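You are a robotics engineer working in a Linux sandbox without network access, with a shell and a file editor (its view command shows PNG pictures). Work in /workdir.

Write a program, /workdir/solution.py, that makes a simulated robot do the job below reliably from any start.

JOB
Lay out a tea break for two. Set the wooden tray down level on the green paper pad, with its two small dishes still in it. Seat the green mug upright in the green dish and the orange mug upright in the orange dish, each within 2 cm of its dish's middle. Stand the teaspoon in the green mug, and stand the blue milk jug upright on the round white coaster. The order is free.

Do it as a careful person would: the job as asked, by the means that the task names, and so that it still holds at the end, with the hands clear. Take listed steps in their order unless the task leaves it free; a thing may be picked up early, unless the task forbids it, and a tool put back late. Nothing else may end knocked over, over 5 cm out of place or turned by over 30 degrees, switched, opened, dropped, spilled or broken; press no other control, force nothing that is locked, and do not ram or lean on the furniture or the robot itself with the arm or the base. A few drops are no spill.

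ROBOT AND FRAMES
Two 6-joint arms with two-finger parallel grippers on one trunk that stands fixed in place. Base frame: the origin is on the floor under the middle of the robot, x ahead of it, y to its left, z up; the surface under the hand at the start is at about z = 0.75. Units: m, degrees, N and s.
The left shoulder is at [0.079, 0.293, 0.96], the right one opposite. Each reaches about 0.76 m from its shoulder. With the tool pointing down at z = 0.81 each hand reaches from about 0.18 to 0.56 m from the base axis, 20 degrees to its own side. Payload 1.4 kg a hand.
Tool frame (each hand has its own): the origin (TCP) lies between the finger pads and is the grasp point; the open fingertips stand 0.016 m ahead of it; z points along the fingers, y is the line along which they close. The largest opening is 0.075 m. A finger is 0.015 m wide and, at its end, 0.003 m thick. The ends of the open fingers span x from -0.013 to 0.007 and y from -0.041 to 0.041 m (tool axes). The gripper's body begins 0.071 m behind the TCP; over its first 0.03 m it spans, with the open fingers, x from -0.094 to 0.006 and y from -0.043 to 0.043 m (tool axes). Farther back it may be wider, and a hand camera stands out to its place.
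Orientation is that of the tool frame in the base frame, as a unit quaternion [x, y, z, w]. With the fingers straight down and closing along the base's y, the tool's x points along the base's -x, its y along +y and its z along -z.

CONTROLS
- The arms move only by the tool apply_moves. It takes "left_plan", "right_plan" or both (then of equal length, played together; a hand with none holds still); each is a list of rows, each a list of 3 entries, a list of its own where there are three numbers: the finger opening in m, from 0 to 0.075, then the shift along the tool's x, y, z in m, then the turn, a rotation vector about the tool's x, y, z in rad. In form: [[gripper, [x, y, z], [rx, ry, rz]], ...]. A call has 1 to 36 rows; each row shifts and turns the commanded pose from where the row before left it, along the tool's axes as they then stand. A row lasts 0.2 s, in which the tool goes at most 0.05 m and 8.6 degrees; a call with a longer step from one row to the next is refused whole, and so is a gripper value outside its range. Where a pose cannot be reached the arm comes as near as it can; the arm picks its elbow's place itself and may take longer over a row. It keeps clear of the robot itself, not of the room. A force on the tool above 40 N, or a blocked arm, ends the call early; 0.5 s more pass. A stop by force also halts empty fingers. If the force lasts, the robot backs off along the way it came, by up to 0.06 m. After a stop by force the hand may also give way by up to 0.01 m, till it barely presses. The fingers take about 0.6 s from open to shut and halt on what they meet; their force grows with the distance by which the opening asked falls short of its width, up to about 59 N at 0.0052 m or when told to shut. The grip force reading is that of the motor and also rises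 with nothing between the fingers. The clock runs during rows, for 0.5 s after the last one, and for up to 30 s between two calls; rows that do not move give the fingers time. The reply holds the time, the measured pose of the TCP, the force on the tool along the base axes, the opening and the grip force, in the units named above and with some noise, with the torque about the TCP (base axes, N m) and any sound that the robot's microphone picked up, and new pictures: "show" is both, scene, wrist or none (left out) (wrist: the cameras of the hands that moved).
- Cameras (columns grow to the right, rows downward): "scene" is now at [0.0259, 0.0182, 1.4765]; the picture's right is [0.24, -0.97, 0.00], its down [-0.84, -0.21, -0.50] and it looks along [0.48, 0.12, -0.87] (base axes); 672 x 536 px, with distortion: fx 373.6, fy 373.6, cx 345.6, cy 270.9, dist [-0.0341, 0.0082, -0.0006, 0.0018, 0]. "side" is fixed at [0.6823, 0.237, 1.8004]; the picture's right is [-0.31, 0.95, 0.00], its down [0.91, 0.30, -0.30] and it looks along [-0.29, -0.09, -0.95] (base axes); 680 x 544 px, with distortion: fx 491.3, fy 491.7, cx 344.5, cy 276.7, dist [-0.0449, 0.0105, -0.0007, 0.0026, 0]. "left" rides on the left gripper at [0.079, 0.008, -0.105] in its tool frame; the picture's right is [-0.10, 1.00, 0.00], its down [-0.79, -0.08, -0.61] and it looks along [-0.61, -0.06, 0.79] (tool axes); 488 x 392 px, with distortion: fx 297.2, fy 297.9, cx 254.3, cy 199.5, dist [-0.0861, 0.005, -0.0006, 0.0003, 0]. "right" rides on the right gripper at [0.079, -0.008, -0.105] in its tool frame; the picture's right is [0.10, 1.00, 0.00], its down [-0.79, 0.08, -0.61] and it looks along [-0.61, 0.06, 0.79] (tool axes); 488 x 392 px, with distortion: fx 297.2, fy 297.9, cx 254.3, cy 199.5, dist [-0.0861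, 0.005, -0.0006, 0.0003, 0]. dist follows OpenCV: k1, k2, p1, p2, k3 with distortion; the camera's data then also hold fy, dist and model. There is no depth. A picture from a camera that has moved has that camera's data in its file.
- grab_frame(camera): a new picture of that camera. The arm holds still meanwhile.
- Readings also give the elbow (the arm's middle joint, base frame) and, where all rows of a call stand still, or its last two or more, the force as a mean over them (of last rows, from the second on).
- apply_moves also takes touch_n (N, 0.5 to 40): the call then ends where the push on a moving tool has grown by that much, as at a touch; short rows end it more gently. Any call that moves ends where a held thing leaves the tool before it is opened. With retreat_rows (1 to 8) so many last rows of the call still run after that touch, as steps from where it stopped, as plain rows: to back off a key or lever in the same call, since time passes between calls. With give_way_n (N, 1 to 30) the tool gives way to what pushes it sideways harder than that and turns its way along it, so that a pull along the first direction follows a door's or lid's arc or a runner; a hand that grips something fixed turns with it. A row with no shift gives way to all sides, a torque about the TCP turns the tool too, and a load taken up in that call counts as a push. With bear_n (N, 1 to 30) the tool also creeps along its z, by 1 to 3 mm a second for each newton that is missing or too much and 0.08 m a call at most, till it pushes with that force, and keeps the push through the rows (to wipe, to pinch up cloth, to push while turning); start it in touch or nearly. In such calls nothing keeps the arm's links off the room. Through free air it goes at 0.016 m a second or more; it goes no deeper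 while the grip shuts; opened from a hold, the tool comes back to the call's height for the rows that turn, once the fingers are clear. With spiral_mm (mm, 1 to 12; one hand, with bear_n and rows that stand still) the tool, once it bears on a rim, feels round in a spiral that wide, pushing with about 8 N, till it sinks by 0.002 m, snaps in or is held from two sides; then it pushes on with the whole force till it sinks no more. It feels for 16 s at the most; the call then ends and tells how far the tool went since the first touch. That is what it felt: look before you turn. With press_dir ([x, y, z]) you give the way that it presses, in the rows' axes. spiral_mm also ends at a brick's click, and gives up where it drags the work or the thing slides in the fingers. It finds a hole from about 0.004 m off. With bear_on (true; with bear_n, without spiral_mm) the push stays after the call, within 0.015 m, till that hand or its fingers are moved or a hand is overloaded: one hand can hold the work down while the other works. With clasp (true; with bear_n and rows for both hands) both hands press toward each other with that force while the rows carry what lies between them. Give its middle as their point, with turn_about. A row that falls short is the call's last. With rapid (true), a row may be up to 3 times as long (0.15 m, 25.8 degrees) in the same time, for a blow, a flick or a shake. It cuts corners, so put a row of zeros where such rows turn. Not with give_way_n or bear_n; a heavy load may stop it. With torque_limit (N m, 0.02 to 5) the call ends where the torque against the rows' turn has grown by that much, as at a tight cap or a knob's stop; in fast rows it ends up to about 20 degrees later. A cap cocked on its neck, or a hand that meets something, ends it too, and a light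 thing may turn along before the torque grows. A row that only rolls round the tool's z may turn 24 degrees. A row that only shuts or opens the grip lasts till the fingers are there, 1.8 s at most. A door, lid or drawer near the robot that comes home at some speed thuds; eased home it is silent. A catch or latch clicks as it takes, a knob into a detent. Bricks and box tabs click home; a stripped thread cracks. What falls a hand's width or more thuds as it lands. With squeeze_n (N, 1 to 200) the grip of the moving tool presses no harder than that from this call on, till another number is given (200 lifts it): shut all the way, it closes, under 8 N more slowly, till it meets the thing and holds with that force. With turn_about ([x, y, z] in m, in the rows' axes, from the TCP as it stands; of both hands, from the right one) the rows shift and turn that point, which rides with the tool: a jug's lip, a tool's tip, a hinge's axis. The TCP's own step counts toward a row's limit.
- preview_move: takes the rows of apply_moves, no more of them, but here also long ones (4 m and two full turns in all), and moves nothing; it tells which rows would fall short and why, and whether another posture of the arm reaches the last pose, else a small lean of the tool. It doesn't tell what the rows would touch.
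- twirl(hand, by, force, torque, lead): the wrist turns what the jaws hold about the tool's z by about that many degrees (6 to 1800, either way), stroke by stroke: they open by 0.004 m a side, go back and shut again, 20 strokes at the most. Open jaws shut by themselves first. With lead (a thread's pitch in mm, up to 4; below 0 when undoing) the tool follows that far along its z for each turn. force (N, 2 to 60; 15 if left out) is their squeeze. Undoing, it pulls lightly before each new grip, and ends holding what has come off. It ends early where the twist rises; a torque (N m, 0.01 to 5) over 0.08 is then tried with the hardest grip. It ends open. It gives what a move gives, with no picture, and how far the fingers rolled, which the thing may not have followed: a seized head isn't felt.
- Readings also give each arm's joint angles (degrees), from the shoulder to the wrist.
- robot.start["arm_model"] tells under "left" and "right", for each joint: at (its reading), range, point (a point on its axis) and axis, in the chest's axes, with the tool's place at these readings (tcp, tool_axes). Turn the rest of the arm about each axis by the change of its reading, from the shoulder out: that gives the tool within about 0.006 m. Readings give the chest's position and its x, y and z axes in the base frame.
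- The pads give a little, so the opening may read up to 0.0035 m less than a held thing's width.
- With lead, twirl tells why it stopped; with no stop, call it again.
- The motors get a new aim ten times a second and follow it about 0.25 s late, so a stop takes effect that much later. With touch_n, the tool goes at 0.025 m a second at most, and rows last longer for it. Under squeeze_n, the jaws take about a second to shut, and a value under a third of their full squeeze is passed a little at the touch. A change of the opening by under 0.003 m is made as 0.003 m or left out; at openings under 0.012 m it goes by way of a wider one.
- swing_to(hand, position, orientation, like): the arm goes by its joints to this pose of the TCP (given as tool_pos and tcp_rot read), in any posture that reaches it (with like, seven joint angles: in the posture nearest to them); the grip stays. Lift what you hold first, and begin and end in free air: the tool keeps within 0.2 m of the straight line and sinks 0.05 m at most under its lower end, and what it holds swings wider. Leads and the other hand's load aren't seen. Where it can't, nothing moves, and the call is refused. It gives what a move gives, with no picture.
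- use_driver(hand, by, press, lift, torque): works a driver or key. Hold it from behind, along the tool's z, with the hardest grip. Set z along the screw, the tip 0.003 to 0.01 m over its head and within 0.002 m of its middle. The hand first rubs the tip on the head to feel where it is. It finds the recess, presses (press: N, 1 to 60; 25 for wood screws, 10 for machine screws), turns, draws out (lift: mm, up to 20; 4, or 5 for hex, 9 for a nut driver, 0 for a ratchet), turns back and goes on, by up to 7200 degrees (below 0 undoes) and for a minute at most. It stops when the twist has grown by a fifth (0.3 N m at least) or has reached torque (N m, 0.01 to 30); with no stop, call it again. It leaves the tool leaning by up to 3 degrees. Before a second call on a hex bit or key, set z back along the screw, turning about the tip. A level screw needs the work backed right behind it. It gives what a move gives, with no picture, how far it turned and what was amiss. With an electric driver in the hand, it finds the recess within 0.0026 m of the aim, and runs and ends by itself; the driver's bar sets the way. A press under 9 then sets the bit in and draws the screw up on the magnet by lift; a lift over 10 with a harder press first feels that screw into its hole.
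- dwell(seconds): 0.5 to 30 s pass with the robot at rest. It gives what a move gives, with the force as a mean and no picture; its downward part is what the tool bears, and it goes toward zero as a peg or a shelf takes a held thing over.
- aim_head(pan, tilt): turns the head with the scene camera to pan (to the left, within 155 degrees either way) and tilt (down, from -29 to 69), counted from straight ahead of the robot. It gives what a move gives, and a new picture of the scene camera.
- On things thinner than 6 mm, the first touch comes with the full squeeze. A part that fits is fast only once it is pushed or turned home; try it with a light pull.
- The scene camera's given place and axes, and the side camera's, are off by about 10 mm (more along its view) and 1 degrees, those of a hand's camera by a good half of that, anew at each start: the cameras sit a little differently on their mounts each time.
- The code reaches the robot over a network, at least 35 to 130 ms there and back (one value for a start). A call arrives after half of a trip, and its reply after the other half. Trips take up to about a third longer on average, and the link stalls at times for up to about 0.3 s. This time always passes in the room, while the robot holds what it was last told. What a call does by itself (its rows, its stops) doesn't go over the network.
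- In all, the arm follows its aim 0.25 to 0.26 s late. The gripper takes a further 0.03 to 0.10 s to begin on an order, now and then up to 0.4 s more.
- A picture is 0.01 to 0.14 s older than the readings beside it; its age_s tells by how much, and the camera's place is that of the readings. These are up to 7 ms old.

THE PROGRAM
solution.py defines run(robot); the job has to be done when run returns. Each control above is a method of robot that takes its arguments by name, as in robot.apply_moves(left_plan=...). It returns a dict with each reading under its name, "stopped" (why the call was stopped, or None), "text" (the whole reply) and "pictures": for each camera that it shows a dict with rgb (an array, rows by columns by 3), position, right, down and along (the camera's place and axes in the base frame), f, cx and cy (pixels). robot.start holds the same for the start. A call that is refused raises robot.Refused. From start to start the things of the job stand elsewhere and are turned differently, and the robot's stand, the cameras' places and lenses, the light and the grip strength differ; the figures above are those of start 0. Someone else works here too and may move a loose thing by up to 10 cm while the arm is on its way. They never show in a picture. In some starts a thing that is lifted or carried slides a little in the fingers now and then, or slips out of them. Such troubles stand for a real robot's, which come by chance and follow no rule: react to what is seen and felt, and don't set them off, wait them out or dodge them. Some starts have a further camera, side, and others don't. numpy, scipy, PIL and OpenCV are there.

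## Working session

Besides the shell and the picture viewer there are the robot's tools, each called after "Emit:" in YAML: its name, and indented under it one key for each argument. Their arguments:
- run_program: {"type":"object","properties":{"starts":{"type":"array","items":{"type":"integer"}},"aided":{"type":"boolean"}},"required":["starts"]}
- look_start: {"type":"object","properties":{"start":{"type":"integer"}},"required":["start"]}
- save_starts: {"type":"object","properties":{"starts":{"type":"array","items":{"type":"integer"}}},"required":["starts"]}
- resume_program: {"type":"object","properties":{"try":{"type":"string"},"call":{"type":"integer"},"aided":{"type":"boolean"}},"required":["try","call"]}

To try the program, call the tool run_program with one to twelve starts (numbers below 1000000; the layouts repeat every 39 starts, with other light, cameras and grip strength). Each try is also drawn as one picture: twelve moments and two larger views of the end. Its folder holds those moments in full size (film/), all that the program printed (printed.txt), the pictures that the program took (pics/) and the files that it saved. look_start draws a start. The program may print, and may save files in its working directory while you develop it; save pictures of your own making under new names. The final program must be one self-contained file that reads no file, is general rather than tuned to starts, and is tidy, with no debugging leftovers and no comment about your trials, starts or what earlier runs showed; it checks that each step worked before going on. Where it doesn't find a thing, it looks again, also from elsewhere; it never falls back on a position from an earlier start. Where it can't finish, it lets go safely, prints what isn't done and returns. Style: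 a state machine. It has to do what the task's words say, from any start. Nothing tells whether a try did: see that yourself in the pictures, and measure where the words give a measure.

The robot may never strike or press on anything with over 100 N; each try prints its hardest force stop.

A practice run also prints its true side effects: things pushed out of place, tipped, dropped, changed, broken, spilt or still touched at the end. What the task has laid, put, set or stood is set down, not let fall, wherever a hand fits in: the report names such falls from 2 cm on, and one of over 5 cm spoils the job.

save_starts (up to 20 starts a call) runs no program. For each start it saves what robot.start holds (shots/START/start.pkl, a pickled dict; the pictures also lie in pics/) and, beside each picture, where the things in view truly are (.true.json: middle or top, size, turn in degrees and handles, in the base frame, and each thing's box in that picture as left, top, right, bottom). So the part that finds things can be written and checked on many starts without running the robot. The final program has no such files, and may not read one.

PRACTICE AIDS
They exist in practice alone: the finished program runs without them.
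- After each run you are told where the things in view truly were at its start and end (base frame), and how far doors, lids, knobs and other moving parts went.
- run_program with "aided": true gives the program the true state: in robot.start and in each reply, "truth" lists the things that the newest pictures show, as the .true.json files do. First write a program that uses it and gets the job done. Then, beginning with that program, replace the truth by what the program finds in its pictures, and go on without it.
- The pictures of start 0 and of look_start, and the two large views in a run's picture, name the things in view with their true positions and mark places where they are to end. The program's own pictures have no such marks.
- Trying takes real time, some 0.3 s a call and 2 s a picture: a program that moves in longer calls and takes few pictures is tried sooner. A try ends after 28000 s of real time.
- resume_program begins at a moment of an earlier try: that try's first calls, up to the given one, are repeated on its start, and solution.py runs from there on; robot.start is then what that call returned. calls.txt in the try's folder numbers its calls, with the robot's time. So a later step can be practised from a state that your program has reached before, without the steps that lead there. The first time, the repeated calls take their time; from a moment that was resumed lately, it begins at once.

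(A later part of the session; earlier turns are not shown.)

```bash
cd /workdir && cat prog/d_planner.py
```

```text
# ---------------------------------------------------------------- planning

ROBOT_PLATE = (np.eye(4), [(0, *PLATE_HALF, 0.01, TABLE, PLATE_TOP + 0.005)])
PARKED = {side: joints_for(side, shift(0.25, 0.52 * sign, 1.02) @ pointing(45 * sign, 10))
          for side, sign in zip(SIDES, (1, -1))}
LOOKOUTS = [(side, shift(*ARM_BASE[side]) @ turn("z", swing * sign) @ shift(0.24, 0, 0.05) @ pointing(0))
            for swing in (0, 95, -40, 45) for side, sign in zip(SIDES, (1, -1))]
FULL_SQUEEZE = 200


@dataclass
class Grip:
    """How a kind of thing is taken."""
    opening: float   # of the fingers on the way in and out, at most
    holding: tuple   # the openings that mean it is held
    lift: float      # how far it is raised at either end of its way
    squeeze: float = FULL_SQUEEZE


GRIPS = {"tray": Grip(0.03, (0.002, 0.016), 0.03), "green mug": Grip(0.04, (0.001, 0.02), 0.033),
         "orange mug": Grip(0.04, (0.001, 0.02), 0.033), "jug": Grip(OPEN, (0.001, 0.07), 0.025),
         "spoon": Grip(0.034, (0.0008, 0.012), 0.04, 25)}

SPOON_DROOP = 5          # allowed for in a spoon held by its end, which can only give way downwards
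SPOON_EDGEWISE = 0.004   # a narrower grip means that its stem has rolled over between the fingers
SLIDE_ROOM = 0.0075      # extra room under a carried vessel, in case it slides down between the fingers
TIP_LEAD = 0.016         # how far the fingertips stand ahead of the tool's origin


@dataclass
class Plan:
    name: str
    side: str
    grasp: np.ndarray     # the tool in the thing's frame as the fingers shut
    hold: np.ndarray      # the same once the thing has settled between them
    origin: np.ndarray    # where the thing stood
    goal: np.ndarray      # where it is to end
    anchor: np.ndarray    # the pose of its support that the goal is based on; None if the goal is a spot on the way
    cost: float
    drags: bool = False   # the thing is not lifted, but drawn along the table
    detours: int = 0      # how often the goal has been chosen anew on the way

    @property
    def final(self):
        return self.anchor is not None

    @property
    def opening(self):
        across_middle = np.hypot(*self.grasp[:2, 3]) < 0.02
        return min(GRIPS[self.name].opening, 0.012 if self.drags else OPEN if across_middle else 0.04)

    def undone(self):
        """The plan that puts the thing back where it stood."""
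        return replace(self, goal=self.origin, anchor=None)


def cost_of(plan):
    return plan.cost if plan else np.inf


# Each of these gives a batch of grasps, the holds that they settle into, and their costs.

def tray_grasps():
    """Pinches of a long wall near its middle, and of a short wall, where the hand can tilt to reach farther."""
    wall, along, heading, tilt, lean = grid((0, 180), (-0.012, 0, 0.012), (-90, 90), np.arange(-10, 56, 5), (0, 2, 4))
    tips = turn("z", wall) @ shift(0.003 - TRAY_HALF[0], along, TRAY_FLOOR + 0.007)
    hold = pointing(heading, tilt) @ shift(z=-TIP_LEAD)
    long_walls = tips @ turn("y", -lean) @ hold, tips @ hold, 0.25 * lean + 40 * abs(along) + (tilt / 45) ** 2
    wall, along, heading, tilt = grid((-1, 1), np.arange(-0.05, 0.021, 0.005), (0, 180), np.arange(20, 56, 5))
    tips = shift(along, wall * (TRAY_HALF[1] - 0.003), TRAY_FLOOR + 0.005 + 0.005 * np.sin(np.radians(tilt)))
    hold = turn("z", heading) @ tips @ pointing(0, tilt) @ shift(z=-TIP_LEAD)
    short_walls = hold, hold, 1.5 + ((along - 0.01) / 0.035) ** 2 + ((tilt - 40) / 30) ** 2
    return tuple(map(np.concatenate, zip(long_walls, short_walls)))


def rim_pinches(radius, height, places):
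    """Pinches of a vessel's rim. The most slanted ones serve a vessel that lies on its side."""
    around, heading, tilt = grid(places, (-90, 90), np.arange(-10, 71, 10))
    depth = np.interp(tilt, (30, 40, 50, 70), (0.012, 0.008, 0.001, -0.003))   # slanted, the finger soon meets the rim
    grasp = turn("z", around) @ shift(radius, 0, height - depth) @ pointing(heading, tilt) @ shift(0.005)
    return grasp, grasp, (tilt / 30) ** 2 + 0.4 * (abs(wrap(around)) < 60)


def mug_grasps():
    """Pinches of the rim, away from the handle."""
    return rim_pinches(MUG_RADIUS - 0.002, MUG_HEIGHT, np.arange(45, 316, 15))


def jug_grasps():
    """Grasps across the neck and, as a second choice, pinches of the rim; all between spout and handle."""
    off, end, tilt = grid(np.arange(-50, 51, 10), (0, 180), np.arange(20, 81, 5))
    clear_of_handle = (end == 0) | (abs(off) + tilt / 2 < 71)
    off, end, tilt = off[clear_of_handle], end[clear_of_handle], tilt[clear_of_handle]
    neck = shift(z=0.085 + 0.008 * ramp(tilt, 60, 80)) @ pointing(end + off, tilt) @ shift(0.003, 0, 0.002)
    rim, _, rim_cost = rim_pinches(0.028, 0.1, np.r_[45:136:15, 225:316:15])
    grasp = np.concatenate([neck, rim])
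    return grasp, grasp, np.r_[1.2 * (off / 50) ** 4 + ((tilt - 55) / 35) ** 2, np.maximum(rim_cost, 4)]


def spoon_grasps():
    """Fingertip pinches across the stem: square ones near its end, and any at its arch, which stands higher."""
    tilts = np.arange(-40, 51, 10)
    at_end = grid((-0.096, -0.086), (0, 180), 0, tilts, 0)
    at_arch = grid((-0.064, -0.05), (0, 180), np.arange(-60, 61, 15), tilts, (-20, -12, -6, 0, 6, 12, 20))
    along, heading, skew, tilt, lean = np.hstack([at_end, at_arch])
    tips = transform(pointing(0, tilt, lean), [(x, y, 0) for x in (0.0054, -0.008) for y in (-0.006, 0.006)])
    seat = shift(along, 0, 0.001 - tips[..., 2].min(1))
    hold = pointing(heading, tilt, lean) @ shift(z=-TIP_LEAD)
    cost = (skew / 22) ** 2 + (lean / 8) ** 2 + 0.6 * (tilt / 45) ** 2
    cost += 0.2 * (along == -0.096) + 0.8 * (along == -0.05)
    droop = -SPOON_DROOP * (along < -0.08)
    return seat @ turn("z", skew) @ hold, seat @ turn("y", droop) @ hold, cost


def drawn_along(name, pose, heading, length):
    """The pose of a lying thing after a pull. A vessel swings round as it trails behind its handle."""
    handle = shift(*transform(pose, [HANDLE_HOLE])[0])
    across = np.radians(wrap(heading - yaw_of(pose))) * (name in VESSELS)
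    swing = np.degrees(across - 2 * np.arctan(np.tan(across / 2) * np.exp(-length / 0.085)))
    return handle @ turn("z", heading) @ shift(length) @ turn("z", swing - heading) @ np.linalg.inv(handle) @ pose


def presses(name, pose):
    """The shut fingertips set on the spoon's bowl or end, or into the handle of a vessel that lies on its side."""
    spots = transform(pose, [HANDLE_HOLE] if name in VESSELS else [(0, 0, 0.004), (SPOON_END + 0.012, 0, 0.004)])
    tilts, rolls = (10, 25, 40, 45, 50, 55), (-75, -50, 0, 50, 75)
    spot, heading, tilt, roll = grid(range(len(spots)), np.arange(0, 360, 10), tilts, rolls)
    attitude = pointing(heading, tilt) @ turn("z", roll)   # rolled on its side, the hand reaches farther
    corners = transform(attitude, [(x, y, TIP_LEAD) for x in (0.0054, -0.008) for y in (-0.003, 0.003)])
    lowest = corners[np.arange(len(corners)), corners[..., 2].argmin(1)]
    touch = np.c_[(lowest + corners.mean(1))[:, :2] / 2, lowest[:, 2]]
    press = np.linalg.inv(pose) @ shift(*(spots[spot] - touch).T) @ attitude
    cost = spot + (tilt / 50) ** 2 + 0.5 * (roll / 75) ** 2
    if name in VESSELS:
        body = [(np.eye(4), SHAPES[name].solids[:-1])]
        cost += 8 * ramp(nearest_solid(*placed_balls((press, finger_balls(0))), body), 0.002, -0.008)
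    return press, press, cost


GRASPS = {"tray": tray_grasps(), "green mug": mug_grasps(), "orange mug": mug_grasps(), "jug": jug_grasps(),
          "spoon": spoon_grasps()}


def sound_grasps(name):
    """The grasps that will do for a thing's final move; the spoon only goes into the mug if it is held by its end."""
    fingertips = GRASPS[name][1] @ shift(z=TIP_LEAD)
    return [values[(fingertips[:, 0, 3] < -0.08) | (name != "spoon")] for values in GRASPS[name]]


def nearest_solid(points, radii, obstacles):
    """The least distance from each set of balls to the obstacles."""
    least = np.full(points.shape[:-2], 1.0)
    for pose, solids in obstacles:
        x, y, z = np.moveaxis((points - pose[:3, 3]) @ pose[:3, :3], -1, 0)
        for middle, half_x, half_y, rounding, bottom, top in solids:
            dx, dy = abs(x - middle) - half_x, abs(y) - half_y
            flat = np.hypot(np.maximum(dx, 0), np.maximum(dy, 0)) + np.minimum(np.maximum(dx, dy), 0) - rounding
            tall = np.maximum(z - top, bottom - z)
            gap = np.hypot(np.maximum(flat, 0), np.maximum(tall, 0)) + np.minimum(np.maximum(flat, tall), 0)
            least = np.minimum(least, (gap - radii).min(-1))
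    return least


def above_table(points, radii):
    return (points[..., 2] - radii).min(-1) - TABLE


def placed_balls(*sets):
    points = np.concatenate([transform(pose, balls[:, :3]) for pose, balls in sets], -2)
    return points, np.concatenate([balls[:, 3] for _, balls in sets])


def standoff(side, tool, back=0.075, up=0.03):
    """The pose in easy reach that is nearest to one behind and above a grasp."""
    straightest = np.minimum(reaching(side, tool)[..., 2], BENT)
    return tool_pose(side, reaching(side, shift(z=up) @ tool @ shift(z=-back), straightest))


def viewpoint(side, target):
    """A tool pose from which the hand's camera has a place on the table in full view."""
    x, y = target[:2, 3] - ARM_BASE[side][:2]
    reach = np.clip(np.hypot(x, y) - 0.16, 0.2, 0.4)
    swing, tilt = np.degrees([np.arctan2(y, x), np.arctan2(np.hypot(x, y) - reach + 0.08, 0.35)]) - (0, 18)
    return shift(*ARM_BASE[side]) @ turn("z", swing) @ shift(reach, 0, 0.05) @ pointing(0, tilt)


def line(side, start, end, by_joints=False):
    """Joint angles along a straight way of the tool, or of the joints."""
    first, last = reaching(side, np.array([start, end]))
    count = 2 + int(max(distance(start, end) / 0.015, abs(last - first).max() / 4))
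    if by_joints:
        return np.linspace(first, last, count)
    step = step_between(start, end)
    poses = np.array([start @ nudge(step * t) for t in np.linspace(0, 1, count)])
    return reaching(side, poses, min(first[2], last[2], BENT))


def high_ways(side, start, end):
    """The direct way, then ways that go up, across and down, ever higher."""
    top = max(start[2, 3], end[2, 3])
    raised = [[standoff(side, pose, 0, top + rise - pose[2, 3]) for pose in (start, end)]
              for rise in (0, 0.02, 0.04, 0.07, 0.1, 0.14, 0.2)]
    for (first, last), by_joints in product([(start, end), *raised], (False, True)):
        yield np.vstack([line(side, start, first), line(side, first, last, by_joints), line(side, last, end)])


def level_ways(side, start, end, height):
    """Tool poses at one height between two poses, straight and bowed to all sides, each with how far it is bowed."""
    bows = (0, -0.05, 0.05, -0.11, 0.11)
    for by_joints in (False, True):
        straight = tool_pose(side, line(side, at_height(start, height), at_height(end, height), by_joints))
        bulge = np.sin(np.linspace(0, np.pi, len(straight)))
        for x, y in product(bows, bows):
            yield at_height(shift(x * bulge, y * bulge) @ straight, height), np.hypot(x, y)


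class Planner:
    """Picks the hand, the grasp and the goal that cost least, and finds ways that keep clear of things."""

    def __init__(self, scene, ignored=(), failed=()):
        self.scene, self.ignored = scene, ignored
        self.failed = list(failed)   # plans that came to nothing

    def dislike(self, name, grasps):
        """A cost for grasps that are like those that failed."""
        marks = [(0, 0, TIP_LEAD), (0, 0, -0.03), (0.03, 0, 0)]
        apart = (transform(grasps, marks) - transform(plan.grasp, marks) for plan in self.failed if plan.name == name)
        return sum(np.exp(-np.linalg.norm(offsets, axis=2).mean(1) / 0.015) for offsets in apart)

    def obstacles(self, *without):
        names = [name for name in self.scene.known() if name not in without + self.ignored]
        return [(self.scene.pose(name), SHAPES[name].solids) for name in names] + [ROBOT_PLATE]

    def clearance(self, side, joints, gap, target=None, carried=False):
        """The room round the arm. The fingers may touch the target, and so may the rest of the arm if it is carried."""
        links = link_poses(side, joints)
        moving = with_contents(target) if carried else ()
        points, radii = placed_balls((links[-1], PALM_BALLS), *[(links[i], balls) for i, balls in LINK_BALLS.items()])
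        room = np.minimum(nearest_solid(points, radii, self.obstacles(*moving)), above_table(points, radii))
        points, radii = placed_balls((links[-1], finger_balls(gap)))
        if target in VESSELS:
            room = np.minimum(room, above_table(points, radii))
        beside = self.obstacles(target, *moving, "pad", "coaster") if target else self.obstacles()
        return np.minimum(room, nearest_solid(points, radii, beside))

    def thing_clearance(self, name, poses, *without):
        return nearest_solid(*placed_balls((poses, SKINS[name])), self.obstacles(*with_contents(name), *without))

    def station_cost(self, side, name, tools, carried):
        """How awkward it is to take or leave a thing with these tool poses; infinite if it cannot be done."""
        grip, flat = GRIPS[name], tools.reshape(-1, 4, 4)
        joints, lifted = joints_for(side, flat), joints_for(side, shift(z=grip.lift) @ flat)
        room = np.minimum(joint_room(joints), joint_room(lifted) + 3)
        cost = np.full(len(flat), np.inf)
        usable = np.flatnonzero(room > 0)
        for part in np.array_split(usable, 1 + len(usable) // 2000):
            behind = joints_for(side, standoff(side, flat[part], 0.05, 0.01))
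            clear = np.minimum(self.clearance(side, joints[part], grip.opening, name, carried),
                               self.clearance(side, behind, grip.opening, name, carried))
            cost[part] = np.where(clear > 0.002, 2 * np.exp(-room[part] / 10) + 4 * np.exp(-clear / 0.01), np.inf)
        cost += ramp(np.minimum(joints[:, 2], lifted[:, 2]), BENT + 5, BENT - 10)
        return cost.reshape(tools.shape[:-2])

    def goals(self, name):
        """The poses in which a thing may end, and what each costs."""
        if name in DISHES:
            return self.mug_goals(name)
        return {"tray": self.tray_goals, "jug": self.jug_goals, "spoon": self.spoon_goals}[name]()

    def tray_goals(self):
        quarter, skew, along = grid((0, 90, 180, 270), (-20, -10, 0, 10, 20), (-0.03, -0.015, 0, 0.015, 0.03))
        goals = levelled(self.scene.pose("pad"), TABLE + PAD_HEIGHT) @ shift(0, along) @ turn("z", quarter + skew)
        swing = wrap(yaw_of(goals) - yaw_of(self.scene.pose("tray")))
        cost = (swing / 50) ** 2 + (skew / 12) ** 2 + (along / 0.018) ** 2 + 0.5 * (skew != 0)
        return goals, cost + self.crowding("tray", goals, "pad")

    def mug_goals(self, name):
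        """In the dish, so that both the body and the mug as a whole are well centred, and clear of the other dish."""
        dish = self.scene.pose(DISHES[name])
        goals = levelled(dish, dish[2, 3] + DISH_SEAT) @ turn("z", np.arange(0, 360, 10)) @ shift(-0.007)
        cost = self.crowding(name, goals, "pad", *with_contents("tray"), *DISHES)
        for other in set(DISHES.values()) & set(self.scene.known()) - {DISHES[name]}:
            goals = shift(*0.03 * (dish - self.scene.pose(other))[:2, 3]) @ goals
            handle_gap = distance(goals @ shift(0.07, 0, -DISH_SEAT), self.scene.pose(other)) - MUG_RADIUS
            cost += 4 * np.exp(-(handle_gap - 0.01) / 0.015)
        return goals, cost

    def jug_goals(self):
        """In the coaster's middle, or a little nearer to the robot."""
        off, towards, yaw = grid((0, 0.006, 0.012, 0.018), (150, 180, 210), np.arange(0, 360, 6))
        middle = shift(*self.scene.pose("coaster")[:2, 3], TABLE + COASTER_HEIGHT)
        goals = middle @ turn("z", towards) @ shift(off) @ turn("z", yaw)
        return goals, (off / 0.01) ** 2 + self.crowding("jug", goals, "coaster")

    def spoon_goals(self):
        """Upright or nearly so, with the tip just above the mug's floor."""
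        towards, lean, roll = grid(np.arange(0, 360, 30), (0, 9, 18), np.arange(0, 360, 15))
        once = (lean > 0) | (towards == 0)
        towards, lean, roll = towards[once], lean[once], roll[once]
        tip = turn("z", towards) @ shift(-0.018 * np.tan(np.radians(lean)), 0, MUG_FLOOR + 0.006)
        goals = shift(*self.scene.pose("green mug")[:3, 3]) @ tip @ turn("y", lean) @ turn("z", roll) @ SPOON_UPRIGHT
        return goals, (lean / 18) ** 2

    def crowding(self, name, poses, *without):
        clear = self.thing_clearance(name, poses, *without)
        return np.where(clear > 0, 3 * np.exp(-np.maximum(clear, 0) / 0.008), np.inf)

    def finishing_costs(self, side, name, holds, goals, goal_costs):
        """For each hold, the best of the goals and its cost."""
        usable = np.flatnonzero(np.isfinite(goal_costs))
        if not len(usable) or not len(holds):
            return np.zeros(len(holds), int), np.full(len(holds), np.inf)
        costs = self.station_cost(side, name, goals[usable] @ holds[:, None], True) + goal_costs[usable]
        return usable[costs.argmin(1)], costs.min(1)

    def low_way_cost(self, side, name, hold, goal):
        """How tight the straight way is for a thing that is kept just above the table."""
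        start = self.scene.pose(name)
        step = step_between(start, goal)
        poses = shift(z=GRIPS[name].lift) @ np.array([start @ nudge(step * t) for t in np.linspace(0.15, 0.9, 6)])
        clear = min(self.clearance(side, reaching(side, poses @ hold), 0.01, name, True).min(),
                    self.thing_clearance(name, poses, "pad").min())
        return min(4 * np.exp(-clear / 0.015), 8.0)

    def anchor(self, name, final):
        return self.scene.pose(SUPPORTS[name]) if final else None

    def best_plan(self, name, goals, goal_costs, choices, final):
        grasps, holds, costs = choices
        best, origin, anchor = None, self.scene.pose(name), self.anchor(name, final)
        for side in SIDES:
            taking = costs + self.dislike(name, grasps) + self.station_cost(side, name, origin @ grasps, False)
            short = [i for i in np.argsort(taking)[:90] if np.isfinite(taking[i])]
            goal, leaving = self.finishing_costs(side, name, holds[short], goals, goal_costs)
            total = taking[short] + leaving
            if name == "tray":
                total += [self.low_way_cost(side, name, holds[i], goals[j]) for i, j in zip(short, goal)]
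            if short and total.min() < cost_of(best):
                i = total.argmin()
                best = Plan(name, side, grasps[short[i]], holds[short[i]], origin, goals[goal[i]], anchor, total[i])
        return best

    def free_spots(self, name):
        """Poses on the bare table near a thing, and the cost of getting there."""
        x, y, yaw = grid(np.arange(0.32, 0.63, 0.06), np.arange(-0.56, 0.57, 0.07), np.arange(0, 360, 30))
        spots = shift(x, y, TABLE) @ turn("z", yaw)
        spots = spots[distance(spots, self.scene.pose(name)) < 0.4]
        spots = spots[(self.thing_clearance(name, spots) > 0.03) & self.scene.is_bare(spots, 0.07)]
        return spots, 3 * distance(spots, self.scene.pose(name))

    def handy_spots(self, name):
        """Free spots, with the cost of finishing the thing's move from each."""
        spots, away = self.free_spots(name)
        grasps, holds, costs = sound_grasps(name)
        onward = np.full(len(spots), np.inf)
        for side in SIDES:
            total = costs + self.finishing_costs(side, name, holds, *self.goals(name))[1]
            short = [i for i in np.argsort(total)[:12] if np.isfinite(total[i])]
            if short and len(spots):
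                taking = self.station_cost(side, name, spots[:, None] @ grasps[short], True)
                onward = np.minimum(onward, (taking + total[short]).min(1))
        onward += away
        best = np.argsort(onward)[:150]
        return spots[best], onward[best]

    def drag_plan(self, name):
        """A plan that draws a lying thing along a free stretch of table, to where it is easier to take, or nearer."""
        length, heading = grid((0.07, 0.12), np.arange(0, 360, 15))
        pose, pulls = self.scene.pose(name), (turn("z", heading) @ shift(length))[:, :3, 3].T
        ways = drawn_along(name, pose, heading[:, None], length[:, None] * (0.25, 0.5, 0.75, 1))
        ends, (grasps, _, grasp_costs) = ways[:, -1], sound_grasps(name)
        taking = [self.station_cost(side, name, ends[:, None] @ grasps, True) + grasp_costs for side in SIDES]
        costs = np.minimum(np.min(taking, (0, 2)), 8 + 40 * np.hypot(ends[:, 0, 3] - 0.4, abs(ends[:, 1, 3]) - 0.25))
        costs += np.minimum(self.crowding(name, ways), 4 + self.crowding(name, ways, "coaster")).mean(1)
        costs[self.scene.table_margin(ends) < 0.08] = np.inf
        if name in VESSELS:   # the fingers are to pull it, not to push it
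            costs[abs(wrap(heading - yaw_of(pose))) > 110] = np.inf
        plan = self.best_plan(name, shift(*pulls) @ pose, costs, presses(name, pose), False)
        return plan and replace(plan, drags=True)

    def plan(self, name):
        """The best way to move a thing to its goal, by way of a free spot if the direct way is poor."""
        direct = self.best_plan(name, *self.goals(name), sound_grasps(name), True)
        if name == "tray":
            return self.make_room(direct) or direct
        if cost_of(direct) < 4.5:
            return direct
        staged = self.best_plan(name, *self.handy_spots(name), GRASPS[name], False)
        best = staged if cost_of(staged) + 1.5 < cost_of(direct) else direct
        if cost_of(best) > 8 and (name == "spoon" or on_its_side(self.scene.pose(name))):
            return self.drag_plan(name) or best
        return best

    def new_goal(self, plan, final):
        """The plan for a thing in the hand: to its goal if that is asked for and in reach, else to a free spot."""
        hold = np.linalg.inv(self.scene.in_hand(plan.name))
        goals, costs = self.goals(plan.name) if final else self.free_spots(plan.name)
        (best,), (cost,) = self.finishing_costs(plan.side, plan.name, hold[None], goals, costs)
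        if np.isfinite(cost):
            return replace(plan, goal=goals[best], anchor=self.anchor(plan.name, final), detours=plan.detours + 1)
        return self.new_goal(plan, False) if final else plan.undone()

    def set_aside(self, name):
        """A plan that takes a thing well away from the tray and the pad."""
        spots, costs = self.free_spots(name)
        lane = np.minimum(*(distance(spots, self.scene.pose(end)) for end in ("tray", "pad")))
        return self.best_plan(name, spots, np.where(lane > 0.3, costs, np.inf), GRASPS[name], False)

    def make_room(self, direct):
        """A plan that sets a thing aside if it stands in the tray or in its way."""
        hindering = self.scene.mugs_in_tray()
        for names in [(name,) for name in GRIPS if name != "tray"] + [tuple(DISHES)]:
            if cost_of(direct) > 3.5 and set(names) <= set(self.scene.known()):
                without = Planner(self.scene, names, self.failed)
                freed = without.best_plan("tray", *without.tray_goals(), GRASPS["tray"], True)
                hindering += names[:1] * bool(cost_of(freed) + 3 < cost_of(direct))
        return next(filter(None, map(self.set_aside, hindering)), None)

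    def hazard(self, name, starts, end):
        """The lengths of straight ways, with more weight where a thing that slipped out would be hard to take again."""
        legs = (end - starts)[:, :2, 3].T
        poses = (shift(*np.linspace(0, legs, 16, axis=1)) @ starts).reshape(-1, 4, 4)
        goal = ("green mug",) if name == "spoon" else ()
        low, high = (self.thing_clearance(name, at_height(poses, TABLE + rise), *goal) for rise in (0.012, 0.1))
        reach = np.minimum(*(np.hypot(*(poses[:, :2, 3] - foot[:2]).T) for foot in ARM_BASE.values()))
        harm = 5 * ramp(low, 0.03, 0) + 20 * ramp(high, 0.03, 0)
        harm += 20 * ramp(self.scene.table_margin(poses), 0.12, 0.03) + 12 * ramp(reach, 0.57, 0.67)
        return np.hypot(*legs) * (1 + harm.reshape(16, -1).mean(0))

    def halt(self, side, name, end):
        """A low tool pose beside the tray from which a held thing can safely be taken in, or None."""
        start, goal = self.scene.pose(name), end @ self.scene.in_hand(name)
        spare = above_table(*placed_balls((goal, SKINS[name]))) - GRIPS[name].lift
        reach, towards, lower = grid(np.arange(0.1, 0.26, 0.02), np.radians(np.arange(0, 360, 10)), (1, 0.5, 0))
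        offsets = shift(reach * np.cos(towards), reach * np.sin(towards), -lower * spare)
        poses, joints = offsets @ goal, joints_for(side, offsets @ end)
        usable = (joint_room(joints) > 3) & (joints[:, 2] > BENT)
        usable &= self.room(side, within_limits(joints), 0.01, name) > 0.015
        usable &= self.thing_clearance(name, at_height(poses, TABLE + 0.012)) > 0.015
        usable &= self.scene.table_margin(poses) > 0.06
        cost = self.hazard(name, poses, start) + self.hazard(name, poses, goal) + 0.3 * (1 - lower)
        cost[~usable] = np.inf
        return offsets[cost.argmin()] @ end if cost.min() < self.hazard(name, goal[None], start)[0] + 0.5 else None

    def room(self, side, joints, gap, carried):
        """The room round the arm and what it carries."""
        clear = self.clearance(side, joints, gap, carried, bool(carried))
        if not carried:
            return clear
        poses = tool_pose(side, joints) @ self.scene.in_hand(carried)
        floor = above_table(*placed_balls((poses, SKINS[carried])))
        return np.minimum(clear, np.minimum(floor, self.thing_clearance(carried, poses)))

    def rises_needed(self, side, tools, gap, name, wanted):
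        """How far each tool pose must be raised for a carried thing to pass over what is there."""
        rises = np.arange(0, 0.17, 0.0075)
        raised = shift(z=rises[:, None] - SLIDE_ROOM) @ tools
        room = self.room(side, reaching(side, raised), gap, name)
        room[-1] = np.inf
        # Aiming at twice the room, less half of it in height, also lifts the thing where it passes close by another.
        return np.maximum(*(rises[np.argmax(room > wanted(raised, most), 0)] + 0.015 - most for most in (0.015, 0.03)))

    def low_ways(self, side, start, end, gap, name, wanted):
        """Ways that keep a vessel just above what is below it, so that a slip does little harm; the best first."""
        bottom, ways = min(start[2, 3], end[2, 3]), []
        for tools, bow in level_ways(side, start, end, bottom):
            along = np.r_[0, np.cumsum(distance(tools[1:], tools[:-1]))]
            too_long = ways and along[-1] > ways[0][0]
            if too_long or bow and self.scene.table_margin(tools[1:-1]).min(initial=1) < 0.06:
                continue
            need = self.rises_needed(side, tools, gap, name, wanted)
            need[[0, -1]] = start[2, 3] - bottom, end[2, 3] - bottom
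            height = (need - 0.6 * abs(along[:, None] - along)).max(1)
            tools = shift(z=height) @ tools
            joints = joints_for(side, tools)
            if joint_room(joints[1:-1]).min(initial=0) >= min(0, joint_room(joints[[0, -1]]).min()):
                way = np.vstack([line(side, start, tools[0]), within_limits(joints), line(side, tools[-1], end)])
                ways.append((np.diff(along) @ (1 + (height[1:] / 0.04) ** 2), way))
                ways.sort(key=lambda entry: entry[0])
        return [way for _, way in ways]

    def route(self, side, start, end, gap, carried=None):
        """Joint angles from one tool pose to another: the first way that is clear, or else the clearest."""
        at_ends = self.room(side, reaching(side, np.array([start, end])), gap, carried).min()

        def wanted(tools, most=0.014 if carried else 0.035):
            """The room asked for, which is less near the ends if those are tight themselves."""
            return np.minimum(at_ends - 0.003 + 0.3 * np.minimum(distance(tools, start), distance(tools, end)), most)

        low = self.low_ways(side, start, end, gap, carried, wanted) if carried in VESSELS else []
        best, best_margin = None, -np.inf
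        for way in chain(low, high_ways(side, start, end)):
            if abs(np.diff(way, axis=0)).max() < 12:
                margin = (self.room(side, way, gap, carried) - wanted(tool_pose(side, way))).min()
                if margin >= 0:
                    return way
                if margin > best_margin:
                    best, best_margin = way, margin
        return best
```

```bash
cd /workdir && cat prog/a_geometry.py prog/e_arm.py
```

```text
"""Lays out a tea break for two.

The program has four layers: geometry, a picture of the scene that is kept up to date from the
cameras (Scene), a planner that picks grasps and paths in it (Planner), and a state machine that
moves one thing at a time and checks each step (TeaBreak).

Poses are 4 x 4 matrices, mostly in batches. Lengths are in metres, angles in degrees.
"""
from collections import Counter
from copy import deepcopy
from dataclasses import dataclass, replace
from itertools import accumulate, chain, product

import cv2
import numpy as np
from scipy.spatial import cKDTree
from scipy.spatial.transform import Rotation

SIDES = ("left", "right")
TABLE = 0.75
OPEN = 0.075


# ---------------------------------------------------------------- geometry

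def shift(x=0.0, y=0.0, z=0.0):
    offset = np.stack(np.broadcast_arrays(x, y, z), -1)
    pose = np.tile(np.eye(4), offset.shape[:-1] + (1, 1))
    pose[..., :3, 3] = offset
    return pose


def turn(axis, angle):
    i, j = {"x": (1, 2), "y": (2, 0), "z": (0, 1)}[axis]
    pose = np.tile(np.eye(4), np.shape(angle) + (1, 1))
    pose[..., i, i] = pose[..., j, j] = np.cos(np.radians(angle))
    pose[..., j, i] = np.sin(np.radians(angle))
    pose[..., i, j] = -pose[..., j, i]
    return pose


def pointing(heading, tilt=0.0, lean=0.0):
    """A tool that points down, tilted towards a heading and leant along its closing line."""
    return turn("z", heading) @ turn("y", 180 - tilt) @ turn("x", lean)


def frame(position, axes):
    pose = shift(*position)
    pose[:3, :3] = axes
    return pose


def nudge(step):
    """The pose for a shift and a rotation vector (radians)."""
    return frame(step[:3], cv2.Rodrigues(np.array(step[3:], float))[0])


def step_between(start, end):
    local = np.linalg.inv(start) @ end
    return np.r_[local[:3, 3], Rotation.from_matrix(local[:3, :3]).as_rotvec()]


def transform(pose, points):
    return np.asarray(points) @ np.swapaxes(pose[..., :3, :3], -1, -2) + pose[..., None, :3, 3]


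def distance(a, b):
    return np.linalg.norm(a[..., :3, 3] - b[..., :3, 3], axis=-1)


def tilt_of(pose):
    return np.degrees(np.arccos(np.clip(pose[..., 2, 2], -1, 1)))


def on_its_side(pose):
    return tilt_of(pose) > 68


def yaw_of(pose):
    return np.degrees(np.arctan2(pose[..., 1, 0], pose[..., 0, 0]))


def levelled(pose, height):
    return shift(pose[0, 3], pose[1, 3], height) @ turn("z", yaw_of(pose))


def at_height(pose, height):
    return shift(z=height - pose[..., 2, 3]) @ pose


def wrap(angle):
    return (angle + 180) % 360 - 180


def ramp(value, zero, one):
    return np.clip((value - zero) / (one - zero), 0, 1)


def grid(*axes):
    return [values.ravel() for values in np.meshgrid(*axes, indexing="ij")]


# ---------------------------------------------------------------- the arms

ARM_BASE = {"left": (0.06, 0.3, 0.96), "right": (0.06, -0.3, 0.96)}
SHOULDER, UPPER_ARM, FOREARM, WRIST = 0.02, 0.264, (-0.06, 0.0, 0.245), 0.074
FORE, CROOK = np.linalg.norm(FOREARM), np.arctan2(-FOREARM[0], FOREARM[2])
HAND = (0.044, 0.0, 0.1663)
JOINT_MIN = np.array([-140.0, -86.0, 19.0, -87.0, -87.0, -117.0])
JOINT_MAX = np.array([140.0, 116.0, 172.0, 87.0, 87.0, 117.0])
BENT = 39.0   # with the elbow straighter than this, the hand takes seconds to come to where it is read


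def link_poses(side, joints):
    """The pose of each of the six joints, then that of the tool."""
    offsets = (ARM_BASE[side], (SHOULDER, 0, 0), (0, 0, UPPER_ARM), FOREARM, (0, 0, WRIST), (0, 0, 0))
    poses = [np.eye(4)]
    for offset, axis, angle in zip(offsets, "zyyyxz", np.moveaxis(joints, -1, 0)):
        poses.append(poses[-1] @ shift(*offset) @ turn(axis, angle))
    return poses[1:] + [poses[-1] @ shift(*HAND)]


def tool_pose(side, joints):
    return link_poses(side, joints)[-1]


def stretch_at(elbow):
    """The distance from shoulder to wrist."""
    return np.sqrt(UPPER_ARM ** 2 + FORE ** 2 + 2 * UPPER_ARM * FORE * np.cos(np.radians(elbow) - CROOK))


def joints_for(side, tool, straightest=JOINT_MIN[2]):
    """Joint angles for a tool pose. Out of reach the elbow is past its limit by a degree for each millimetre."""
    wrist = tool[..., :3, 3] - tool[..., :3, :3] @ np.array(HAND) - ARM_BASE[side]
    swing = np.arctan2(wrist[..., 1], wrist[..., 0])
    local = turn("z", -np.degrees(swing)) @ tool
    yaw = -np.arcsin(np.clip(local[..., 1, 2], -1, 1))
    pitch = np.arctan2(local[..., 0, 2], local[..., 2, 2]) % (2 * np.pi)
    roll = np.arctan2(local[..., 1, 0], local[..., 1, 1])
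    out = np.hypot(wrist[..., 0], wrist[..., 1]) - SHOULDER - WRIST * np.sin(pitch)
    up = wrist[..., 2] - WRIST * np.cos(pitch)
    stretch = np.minimum(np.hypot(out, up), stretch_at(straightest))
    bend = np.arccos(np.clip((stretch ** 2 - UPPER_ARM ** 2 - FORE ** 2) / (2 * UPPER_ARM * FORE), -1, 1))
    shoulder = np.arctan2(out, up) - np.arctan2(FORE * np.sin(bend), UPPER_ARM + FORE * np.cos(bend))
    elbow = bend + CROOK
    beyond = np.radians(1000 * (np.hypot(out, up) - stretch))
    return np.degrees(np.stack([swing, shoulder, elbow - beyond, pitch - shoulder - elbow, yaw, roll], -1))


def joint_room(joints):
    """Degrees left in the tightest joint, or millimetres of reach if that is less. Below zero is out of reach."""
    reach = 1000 * (stretch_at(JOINT_MIN[2]) - stretch_at(np.maximum(joints[..., 2], JOINT_MIN[2])))
    return np.minimum(np.minimum(joints - JOINT_MIN, JOINT_MAX - joints).min(-1), reach)


def within_limits(joints):
    return np.clip(joints, JOINT_MIN, JOINT_MAX)


def reaching(side, tool, straightest=JOINT_MIN[2]):
    """The joint angles within their limits that come nearest to a tool pose."""
    joints = within_limits(joints_for(side, tool, straightest))
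    joints[..., 2] = np.maximum(joints[..., 2], straightest)
    return joints


def jacobian(side, joints):
    """The step of the tool, along its own axes, for each radian of each joint."""
    *links, tool = link_poses(side, joints)
    columns = []
    for link, axis in zip(links, (2, 1, 1, 1, 0, 2)):
        local = np.linalg.inv(tool) @ link
        columns.append(np.r_[np.cross(local[:3, 3], local[:3, axis]), local[:3, axis]])
    return np.transpose(columns)


# Balls (x, y, z, radius) that cover the hand, in the tool frame, and the links, by their index.
PALM_BALLS = np.array([(x, y, -0.083, 0.013) for x in (-0.082, -0.056, -0.03, -0.005) for y in (-0.031, 0, 0.031)]
                      + [(-0.044, 0, -0.12, 0.034), (-0.044, 0, -0.166, 0.038),
                         (0.02, 0, -0.12, 0.008), (0.052, 0, -0.118, 0.008), (0.085, 0, -0.113, 0.016)])
FINGER_BALLS = np.array([(0.003, 0.001, 0.014, 0.002), (-0.006, 0.001, 0.014, 0.002), (0.001, 0.003, -0.005, 0.004),
                         (-0.017, 0.003, -0.005, 0.004), (-0.002, 0.007, -0.028, 0.008), (-0.03, 0.007, -0.028, 0.008),
                         (-0.006, 0.012, -0.055, 0.012), (-0.045, 0.012, -0.055, 0.012),
                         (-0.006, 0.013, -0.078, 0.013), (-0.078, 0.013, -0.078, 0.013)])
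LINK_BALLS = {2: np.array([(0, 0, 0, 0.05)] + [(-0.06, 0, z, 0.04) for z in (0.06, 0.12, 0.18, 0.245)]),
              3: np.array([(-0.07, 0, 0.074, 0.044), (-0.05, 0, 0.02, 0.035)])}


def finger_balls(gap):
    one = FINGER_BALLS + (0, gap / 2, 0, 0)
    return np.vstack([one, one * (1, -1, 1, 1)])


# ---------------------------------------------------------------- moving an arm

STIFFNESS = np.array([80.0, 80.0, 90.0, 15.0, 16.0, 18.0])   # N m per radian
FRICTION = np.array([0.2, 0.6, 0.35, 0.35, 0.3, 0.25])      # degrees by which a moving joint stays behind
FAST, STEADY, SLOW, GENTLE = (0.04, 7.0), (0.022, 5.0), (0.011, 2.5), (0.005, 1.5)   # shift and turn per row
RESTING_ROWS = 3   # at the end of a move: a picture only agrees with the readings once the hand is still


class Stopped(Exception):
    """A move was cut short by a push on the hand, or by the loss of what it held."""


def friction_lead(joints):
    """By how much each joint's command must run ahead along a way."""
    def next_lead(lead, step):
        return np.clip(lead + 4 * step, -FRICTION, FRICTION)

    return np.array(list(accumulate(np.diff(joints, axis=0), next_lead, initial=np.zeros(6))))


def eased(side, joints, pace):
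    """A tool pose for each row of a move along a way, easing in and out."""
    poses = tool_pose(side, joints)
    steps = np.array([step_between(a, b) for a, b in zip(poses, poses[1:])])
    rows = np.r_[0, np.cumsum(np.max([np.linalg.norm(steps[:, :3], axis=1) / pace[0],
                                      np.degrees(np.linalg.norm(steps[:, 3:], axis=1)) / pace[1],
                                      abs(np.diff(joints, axis=0)).max(1) / 9], axis=0) + 1e-6)]
    count = int(rows[-1]) + (3 if rows[-1] > 2 else 1)
    speed = np.minimum(np.minimum(np.arange(1, count + 1), np.arange(count, 0, -1)) / 3, 1)
    times = np.cumsum(np.r_[speed, np.zeros(RESTING_ROWS)]) / speed.sum() * rows[-1]
    return tool_pose(side, np.transpose([np.interp(times, rows, angle) for angle in joints.T]))


class Arm:
    """Moves one arm through true poses, allowing for its reading errors, its sag and its friction."""

    def __init__(self, robot, scene, side):
        self.robot, self.scene, self.side = robot, scene, side
        self.aim = scene.reading(side)
        self.opening = OPEN
        self.load = None          # weight and its centre in the tool frame
        self.trim = np.zeros(6)   # joint angles added to make up for what the arm fell short by

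    @property
    def pose(self):
        return self.scene.pose(self.side)

    @property
    def gap(self):
        return self.scene.gap[self.side]

    def sag(self, joints):
        if self.load is None:
            return np.zeros(6)
        weight, centre = self.load
        force = -weight * tool_pose(self.side, joints)[2, :3]
        return np.degrees(jacobian(self.side, joints).T @ np.r_[force, np.cross(centre, force)] / STIFFNESS)

    def send(self, aims, **options):
        for first in range(0, len(aims), 36):
            poses = [self.aim, *aims[first:first + 36]]
            steps = map(step_between, poses, poses[1:])
            rows = [[self.opening, step[:3].tolist(), step[3:].tolist()] for step in steps]
            reply = self.robot.apply_moves(**{self.side + "_plan": rows}, **options)
            self.scene.read(reply)
            self.aim = poses[-1]
            if reply["stopped"]:
                self.aim, self.trim = self.scene.reading(self.side), np.zeros(6)
                raise Stopped(reply["stopped"])

    def follow(self, way, pace):
        """Goes along joint angles that stand for true poses."""
        elbow_before = self.scene.joints[self.side][2]
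        joints = self.scene.joint_readings(self.side, tool_pose(self.side, way))
        joints = joints + friction_lead(joints) - [self.sag(row) for row in joints] + self.trim
        fade = np.linspace(1, 0, len(joints))[:, None] ** 2
        joints += fade * (joints_for(self.side, self.aim) - joints[0])
        self.send(eased(self.side, np.clip(joints, JOINT_MIN - (1, 1, 3, 0.5, 0.5, 0.5), JOINT_MAX + 0.5), pace))
        if min(elbow_before, self.scene.joints[self.side][2]) < BENT + 1:
            self.scene.read(self.robot.dwell(seconds=4))

    def go(self, target, pace=SLOW):
        self.follow(line(self.side, self.pose, target), pace)

    def make_up_for(self, target):
        """Adds what the arm now falls short of a pose by to its coming moves."""
        short = self.scene.joint_readings(self.side, target) - self.scene.joints[self.side]
        self.trim = np.clip(self.trim + 0.8 * short, -5, 5)

    def settle(self, target, tolerance=0.002, tries=3):
        for _ in range(tries):
            if distance(self.pose, target) < tolerance:
                break
            self.make_up_for(target)
            self.go(target)

    def relax(self):
        """Stops pulling or pushing: the command comes to where the tool is."""
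        self.load, self.trim = None, np.zeros(6)
        self.go(self.pose)

    def set_fingers(self, opening, squeeze=FULL_SQUEEZE, rows=3):
        self.opening = opening
        self.send([self.aim] * rows, squeeze_n=squeeze)
```

```bash
cd /workdir && cat prog/b_things.py
```

```text
# ---------------------------------------------------------------- the things

def ring(radius, z, count=40):
    angles = np.arange(count) * 2 * np.pi / count
    return np.c_[radius * np.cos(angles), radius * np.sin(angles), np.full(count, z)]


def lathe(*profile, count=40):
    return np.vstack([ring(radius, z, count) for radius, z in profile])


def oblong(half_x, half_y, z, count=12):
    corners = np.array([(-1, -1), (1, -1), (1, 1), (-1, 1), (-1, -1)]) * (half_x, half_y)
    flat = np.vstack([np.linspace(a, b, count, endpoint=False) for a, b in zip(corners, corners[1:])])
    return np.c_[flat, np.full(len(flat), z)]


def tube(sections):
    """Convex pieces that join each cross-section to the next."""
    return [np.vstack(pair) for pair in zip(sections, sections[1:])]


def handle_sections(x, z, reach, rise, thick, wide):
    """Cross-sections of a handle that loops round (x, z)."""
    around = np.arange(8) * np.pi / 4
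    return np.array([np.c_[x + (reach + thick * np.cos(around)) * np.cos(angle), wide * np.sin(around),
                           z + (rise + thick * np.cos(around)) * np.sin(angle)]
                     for angle in np.radians(np.linspace(-105, 110, 9))])


@dataclass
class Probe:
    """Points of a thing at which a picture must show a paint."""
    paint: str
    points: np.ndarray
    beside: tuple = ()          # sets of points just off the thing, each of which must look different
    facing: np.ndarray = None   # for each point, the side from which it can be seen
    against: str = "table"      # the paint that is expected beside it


@dataclass
class Shape:
    """A kind of thing. Its origin is at its foot; a handle points along x, the spoon's stem against it."""
    parts: list              # (paint, convex pieces), in the order in which they cover each other
    probes: list
    solids: list             # rounded blocks to keep clear of: x, half length, half width, rounding, bottom, top
    level: int               # things of a higher level stand on those of a lower one
    yaws: range = range(1)   # the turns at which the probes are tried
    weight: float = 0.0
    findable: float = 0.4    # the share of it that must be in sight for it to be found anew
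    lying: tuple = ()        # each tilt and roll at which it can rest on its side and its handle


MUG_HEIGHT, MUG_RADIUS, MUG_FLOOR = 0.095, 0.039, 0.008
MUG_HANDLE = (0.0448, 0.057, 0.027, 0.0285)
HANDLE_HOLE = (0.057, 0, 0.06)   # of the mugs and of the jug
PAD_HEIGHT, COASTER_HEIGHT, TRAY_FLOOR, DISH_SEAT = 0.007, 0.005, 0.005, 0.0175
TRAY_HALF, PAD_HALF = np.array([0.085, 0.1]), np.array([0.106, 0.1405])
SPOON_TIP, SPOON_END = 0.022, -0.118
STEM_X, STEM_HALF, STEM_Z = np.transpose([(SPOON_END, 0.004, 0.002), (-0.098, 0.0048, 0.008), (-0.073, 0.0035, 0.012),
                                          (-0.043, 0.002, 0.013), (-0.021, 0.002, 0.0105)])
SPOON_UPRIGHT = turn("y", 90) @ shift(-SPOON_TIP, 0, -0.009)   # standing on its tip
TURNED_OVER = shift(z=0.0117) @ turn("y", 3) @ turn("x", 180)   # lying with the back of its bowl up
ABOVE_MOUTH = lathe((MUG_RADIUS, MUG_HEIGHT), (0.06, 0.135))   # where its stem may be once it leans in a mug
END_FOR_END = shift(z=MUG_HEIGHT) @ turn("x", 180)


def mug_shape(paint):
    body = lathe((0.0328, 0), (0.0373, 0.005), (0.0395, 0.0965))
    wall = lathe((0.034, 0.015), (0.036, 0.045), (0.038, 0.08), count=20)
    mouth = lathe((0.031, 0.095), (0.02, 0.095), count=12)
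    return Shape(
        parts=[(paint, [body] + tube(handle_sections(*MUG_HANDLE, 0.0045, 0.007))),
               ("mouth", [ring(0.038, 0.0965)]), ("clay", [ring(0.033, 0)])],
        probes=[Probe(paint, wall, facing=wall * (1, 1, 0)), Probe("mouth", mouth, facing=mouth * (0, 0, 1))],
        solids=[(0, 0, 0, MUG_RADIUS, 0, MUG_HEIGHT), (0.055, 0.015, 0, 0.007, 0.025, 0.09)],
        level=3, weight=3.2, lying=((89, 64),))


def jug_shape():
    spout = [(-0.038, y, 0.1005) for y in (-0.003, 0.003)]
    body = [lathe((0.0247, 0), (0.0325, 0.02), (0.0371, 0.038), (0.0345, 0.055), (0.0297, 0.074)),
            lathe((0.0297, 0.074), (0.028, 0.085)), np.vstack([lathe((0.028, 0.085), (0.0303, 0.1005)), spout])]
    return Shape(
        parts=[("blue", body + tube(handle_sections(0.04, 0.065, 0.032, 0.027, 0.004, 0.006)))],
        probes=[Probe("blue", lathe((0.019, 0.008), (0.031, 0.038), (0.024, 0.097), count=16))],
        solids=[(0, 0, 0, 0.037, 0, 0.062), (0, 0, 0, 0.03, 0.062, 0.1), (-0.03, 0.004, 0, 0.005, 0.085, 0.1),
                (0.05, 0.02, 0, 0.006, 0.034, 0.096)],
        level=3, weight=3.0, lying=((76, 60), (96, 68)))


def spoon_shape():
    bowl = np.vstack([ring(1, 0.0105) * (SPOON_TIP, 0.0145, 1), ring(1, 0.002) * (0.011, 0.007, 1)])
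    stem = tube([np.array([(x, y, z + dz) for y in (-half, half) for dz in (-0.001, 0.001)])
                 for x, half, z in zip(STEM_X, STEM_HALF, STEM_Z)])
    along = np.linspace(SPOON_END + 0.006, -0.03, 20)
    spine = np.c_[along, 0 * along, np.interp(along, STEM_X, STEM_Z)]
    return Shape(
        parts=[("steel", [bowl] + stem)],
        probes=[Probe("steel", ring(0.008, 0.01, 14), [ring(radius, 0.01, 14) for radius in (-0.03, 0.03)]),
                Probe("steel", spine, [spine + (0, y, 0) for y in (-0.013, 0.013)])],
        solids=[(-0.056, 0.056, 0, 0.006, 0, 0.014), (0, 0.007, 0, 0.015, 0, 0.012)],
        level=1, yaws=range(0, 360, 2), weight=0.3, findable=0.55)


def tray_shape():
    out = np.sign(oblong(1, 1, 0)) * (abs(oblong(1, 1, 0)) == 1)
    foot, top = oblong(*TRAY_HALF, 0), oblong(*TRAY_HALF, 0.03)
    return Shape(
        parts=[("wood", [np.vstack([oblong(0.083, 0.099, z) for z in (0, 0.029)])]),
               ("shade", [oblong(0.079, 0.094, 0.029)])],
        probes=[Probe("wood", foot - 0.003 * out + (0, 0, 0.011), [foot + 0.008 * out], out + (0, 0, 0.2)),
                Probe("wood", top - 0.006 * out - (0, 0, 0.002), [top + 0.007 * out], (0, 0, 0.2) - out)],
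        solids=[(0, *TRAY_HALF, 0, 0, 0.03)],
        level=1, yaws=range(-90, 90, 5), weight=4.2)


def dish_shape(paint):
    return Shape(
        parts=[(paint, [ring(0.045, 0.0185)])],
        probes=[Probe(paint, ring(0.035, 0.015), [ring(0.054, 0.018)], against="shade")],
        solids=[(0, 0, 0, 0.036, 0, 0.011), (0, 0, 0, 0.045, 0.011, 0.018)],
        level=2)


def pad_shape():
    return Shape(
        parts=[("paper", [oblong(*PAD_HALF + 0.001, PAD_HEIGHT)])],
        probes=[Probe("paper", ring(0.098, PAD_HEIGHT, 24)),
                Probe("paper", oblong(*PAD_HALF - 0.011, PAD_HEIGHT), [oblong(*PAD_HALF + 0.011, PAD_HEIGHT)])],
        solids=[(0, *PAD_HALF, 0, 0, PAD_HEIGHT)],
        level=0, yaws=range(-90, 90, 4))


def coaster_shape():
    return Shape(
        parts=[("white", [ring(0.047, COASTER_HEIGHT)])],
        probes=[Probe("white", ring(0.04, COASTER_HEIGHT), [ring(0.056, COASTER_HEIGHT)])],
        solids=[(0, 0, 0, 0.047, 0, COASTER_HEIGHT)],
        level=0)


SHAPES = {"jug": jug_shape(), "green mug": mug_shape("green"), "orange mug": mug_shape("orange"),
          "green dish": dish_shape("mint"), "orange dish": dish_shape("peach"), "tray": tray_shape(),
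          "pad": pad_shape(), "coaster": coaster_shape(), "spoon": spoon_shape()}
DISHES = {"green mug": "green dish", "orange mug": "orange dish"}
SUPPORTS = {"tray": "pad", **DISHES, "jug": "coaster", "spoon": "green mug"}   # in the order of the work
VESSELS = ("jug", *DISHES)
PLATE_HALF, PLATE_TOP = (0.15, 0.45), 0.89   # the plate on which the arms stand


def with_contents(name):
    return (name, *DISHES.values()) if name == "tray" else (name,)


def skin_balls(name):
    """Points spread over the outside of a thing, as balls without a radius."""
    points = np.vstack([piece for _, pieces in SHAPES[name].parts for piece in pieces])
    chosen = [points[0]]
    while len(chosen) < 30:
        chosen.append(points[np.linalg.norm(points[:, None] - chosen, axis=2).min(1).argmax()])
    return np.c_[chosen, np.zeros(len(chosen))]


SKINS = {name: skin_balls(name) for name in SHAPES}


def can_faces():
    """Points and normals on the wall, foot, mouth and handle of a can that stands in for a toppled vessel."""
    wall = lathe(*[(0.036, z) for z in (0.012, 0.036, 0.06, 0.084)], count=16)
    loop = np.tile(handle_sections(*MUG_HANDLE, 0, 0)[1:-1, 0], (2, 1))
    return ((wall, wall * (1, 1, 0) / 0.036), (ring(0.022, 0, 12), np.tile((0, 0, -1), (12, 1))),
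            (ring(0.026, MUG_HEIGHT, 12), np.tile((0, 0, 1), (12, 1))),
            (loop, np.repeat([(0, 1, 0), (0, -1, 0)], len(loop) // 2, 0)))


def finger_pieces(gap):
    sections = [np.array([(x, y, z) for x in (0.0054, back) for y in (0, thick)]) + (0, gap / 2 + 0.0004, 0)
                for z, back, thick in ((0.016, -0.008, 0.003), (-0.009, -0.024, 0.0067), (-0.03, -0.038, 0.0156),
                                       (-0.05, -0.052, 0.0243), (-0.071, -0.066, 0.0233))]
    return [piece * (1, side, 1) for piece in tube(sections) for side in (1, -1)]


def palm_pieces(gap):
    blocks = ((-0.029, 0, 0.041, gap / 2 + 0.03, -0.065), (-0.046, 0.005, 0.044, 0.065, -0.068))
    return [np.vstack([oblong(half_x, half_y, z) + (x, y, 0) for z in (-0.1, front)])
            for x, y, half_x, half_y, front in blocks]


def arm_pieces(side, joints, gap):
    """Convex pieces that amply cover an arm as seen from afar."""
    links = link_poses(side, joints)
    corners = np.transpose(grid(*[(-1, 1)] * 3))
    foot, upper_arm = (np.array([(0, 0, z, 0.05) for z in ends]) for ends in ((-0.05, 0), (0, UPPER_ARM)))
    groups = [(links[0], foot), (links[1], upper_arm), (links[2], LINK_BALLS[2]), (links[3], LINK_BALLS[3])]
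    groups += [(links[-1], balls) for balls in (PALM_BALLS[:-3], PALM_BALLS[-3:], *np.split(finger_balls(gap), 2))]
    return [transform(pose, (balls[:, None, :3] + corners * (0.012 + 0.7 * balls[:, None, 3:])).reshape(-1, 3))
            for pose, balls in groups]
```

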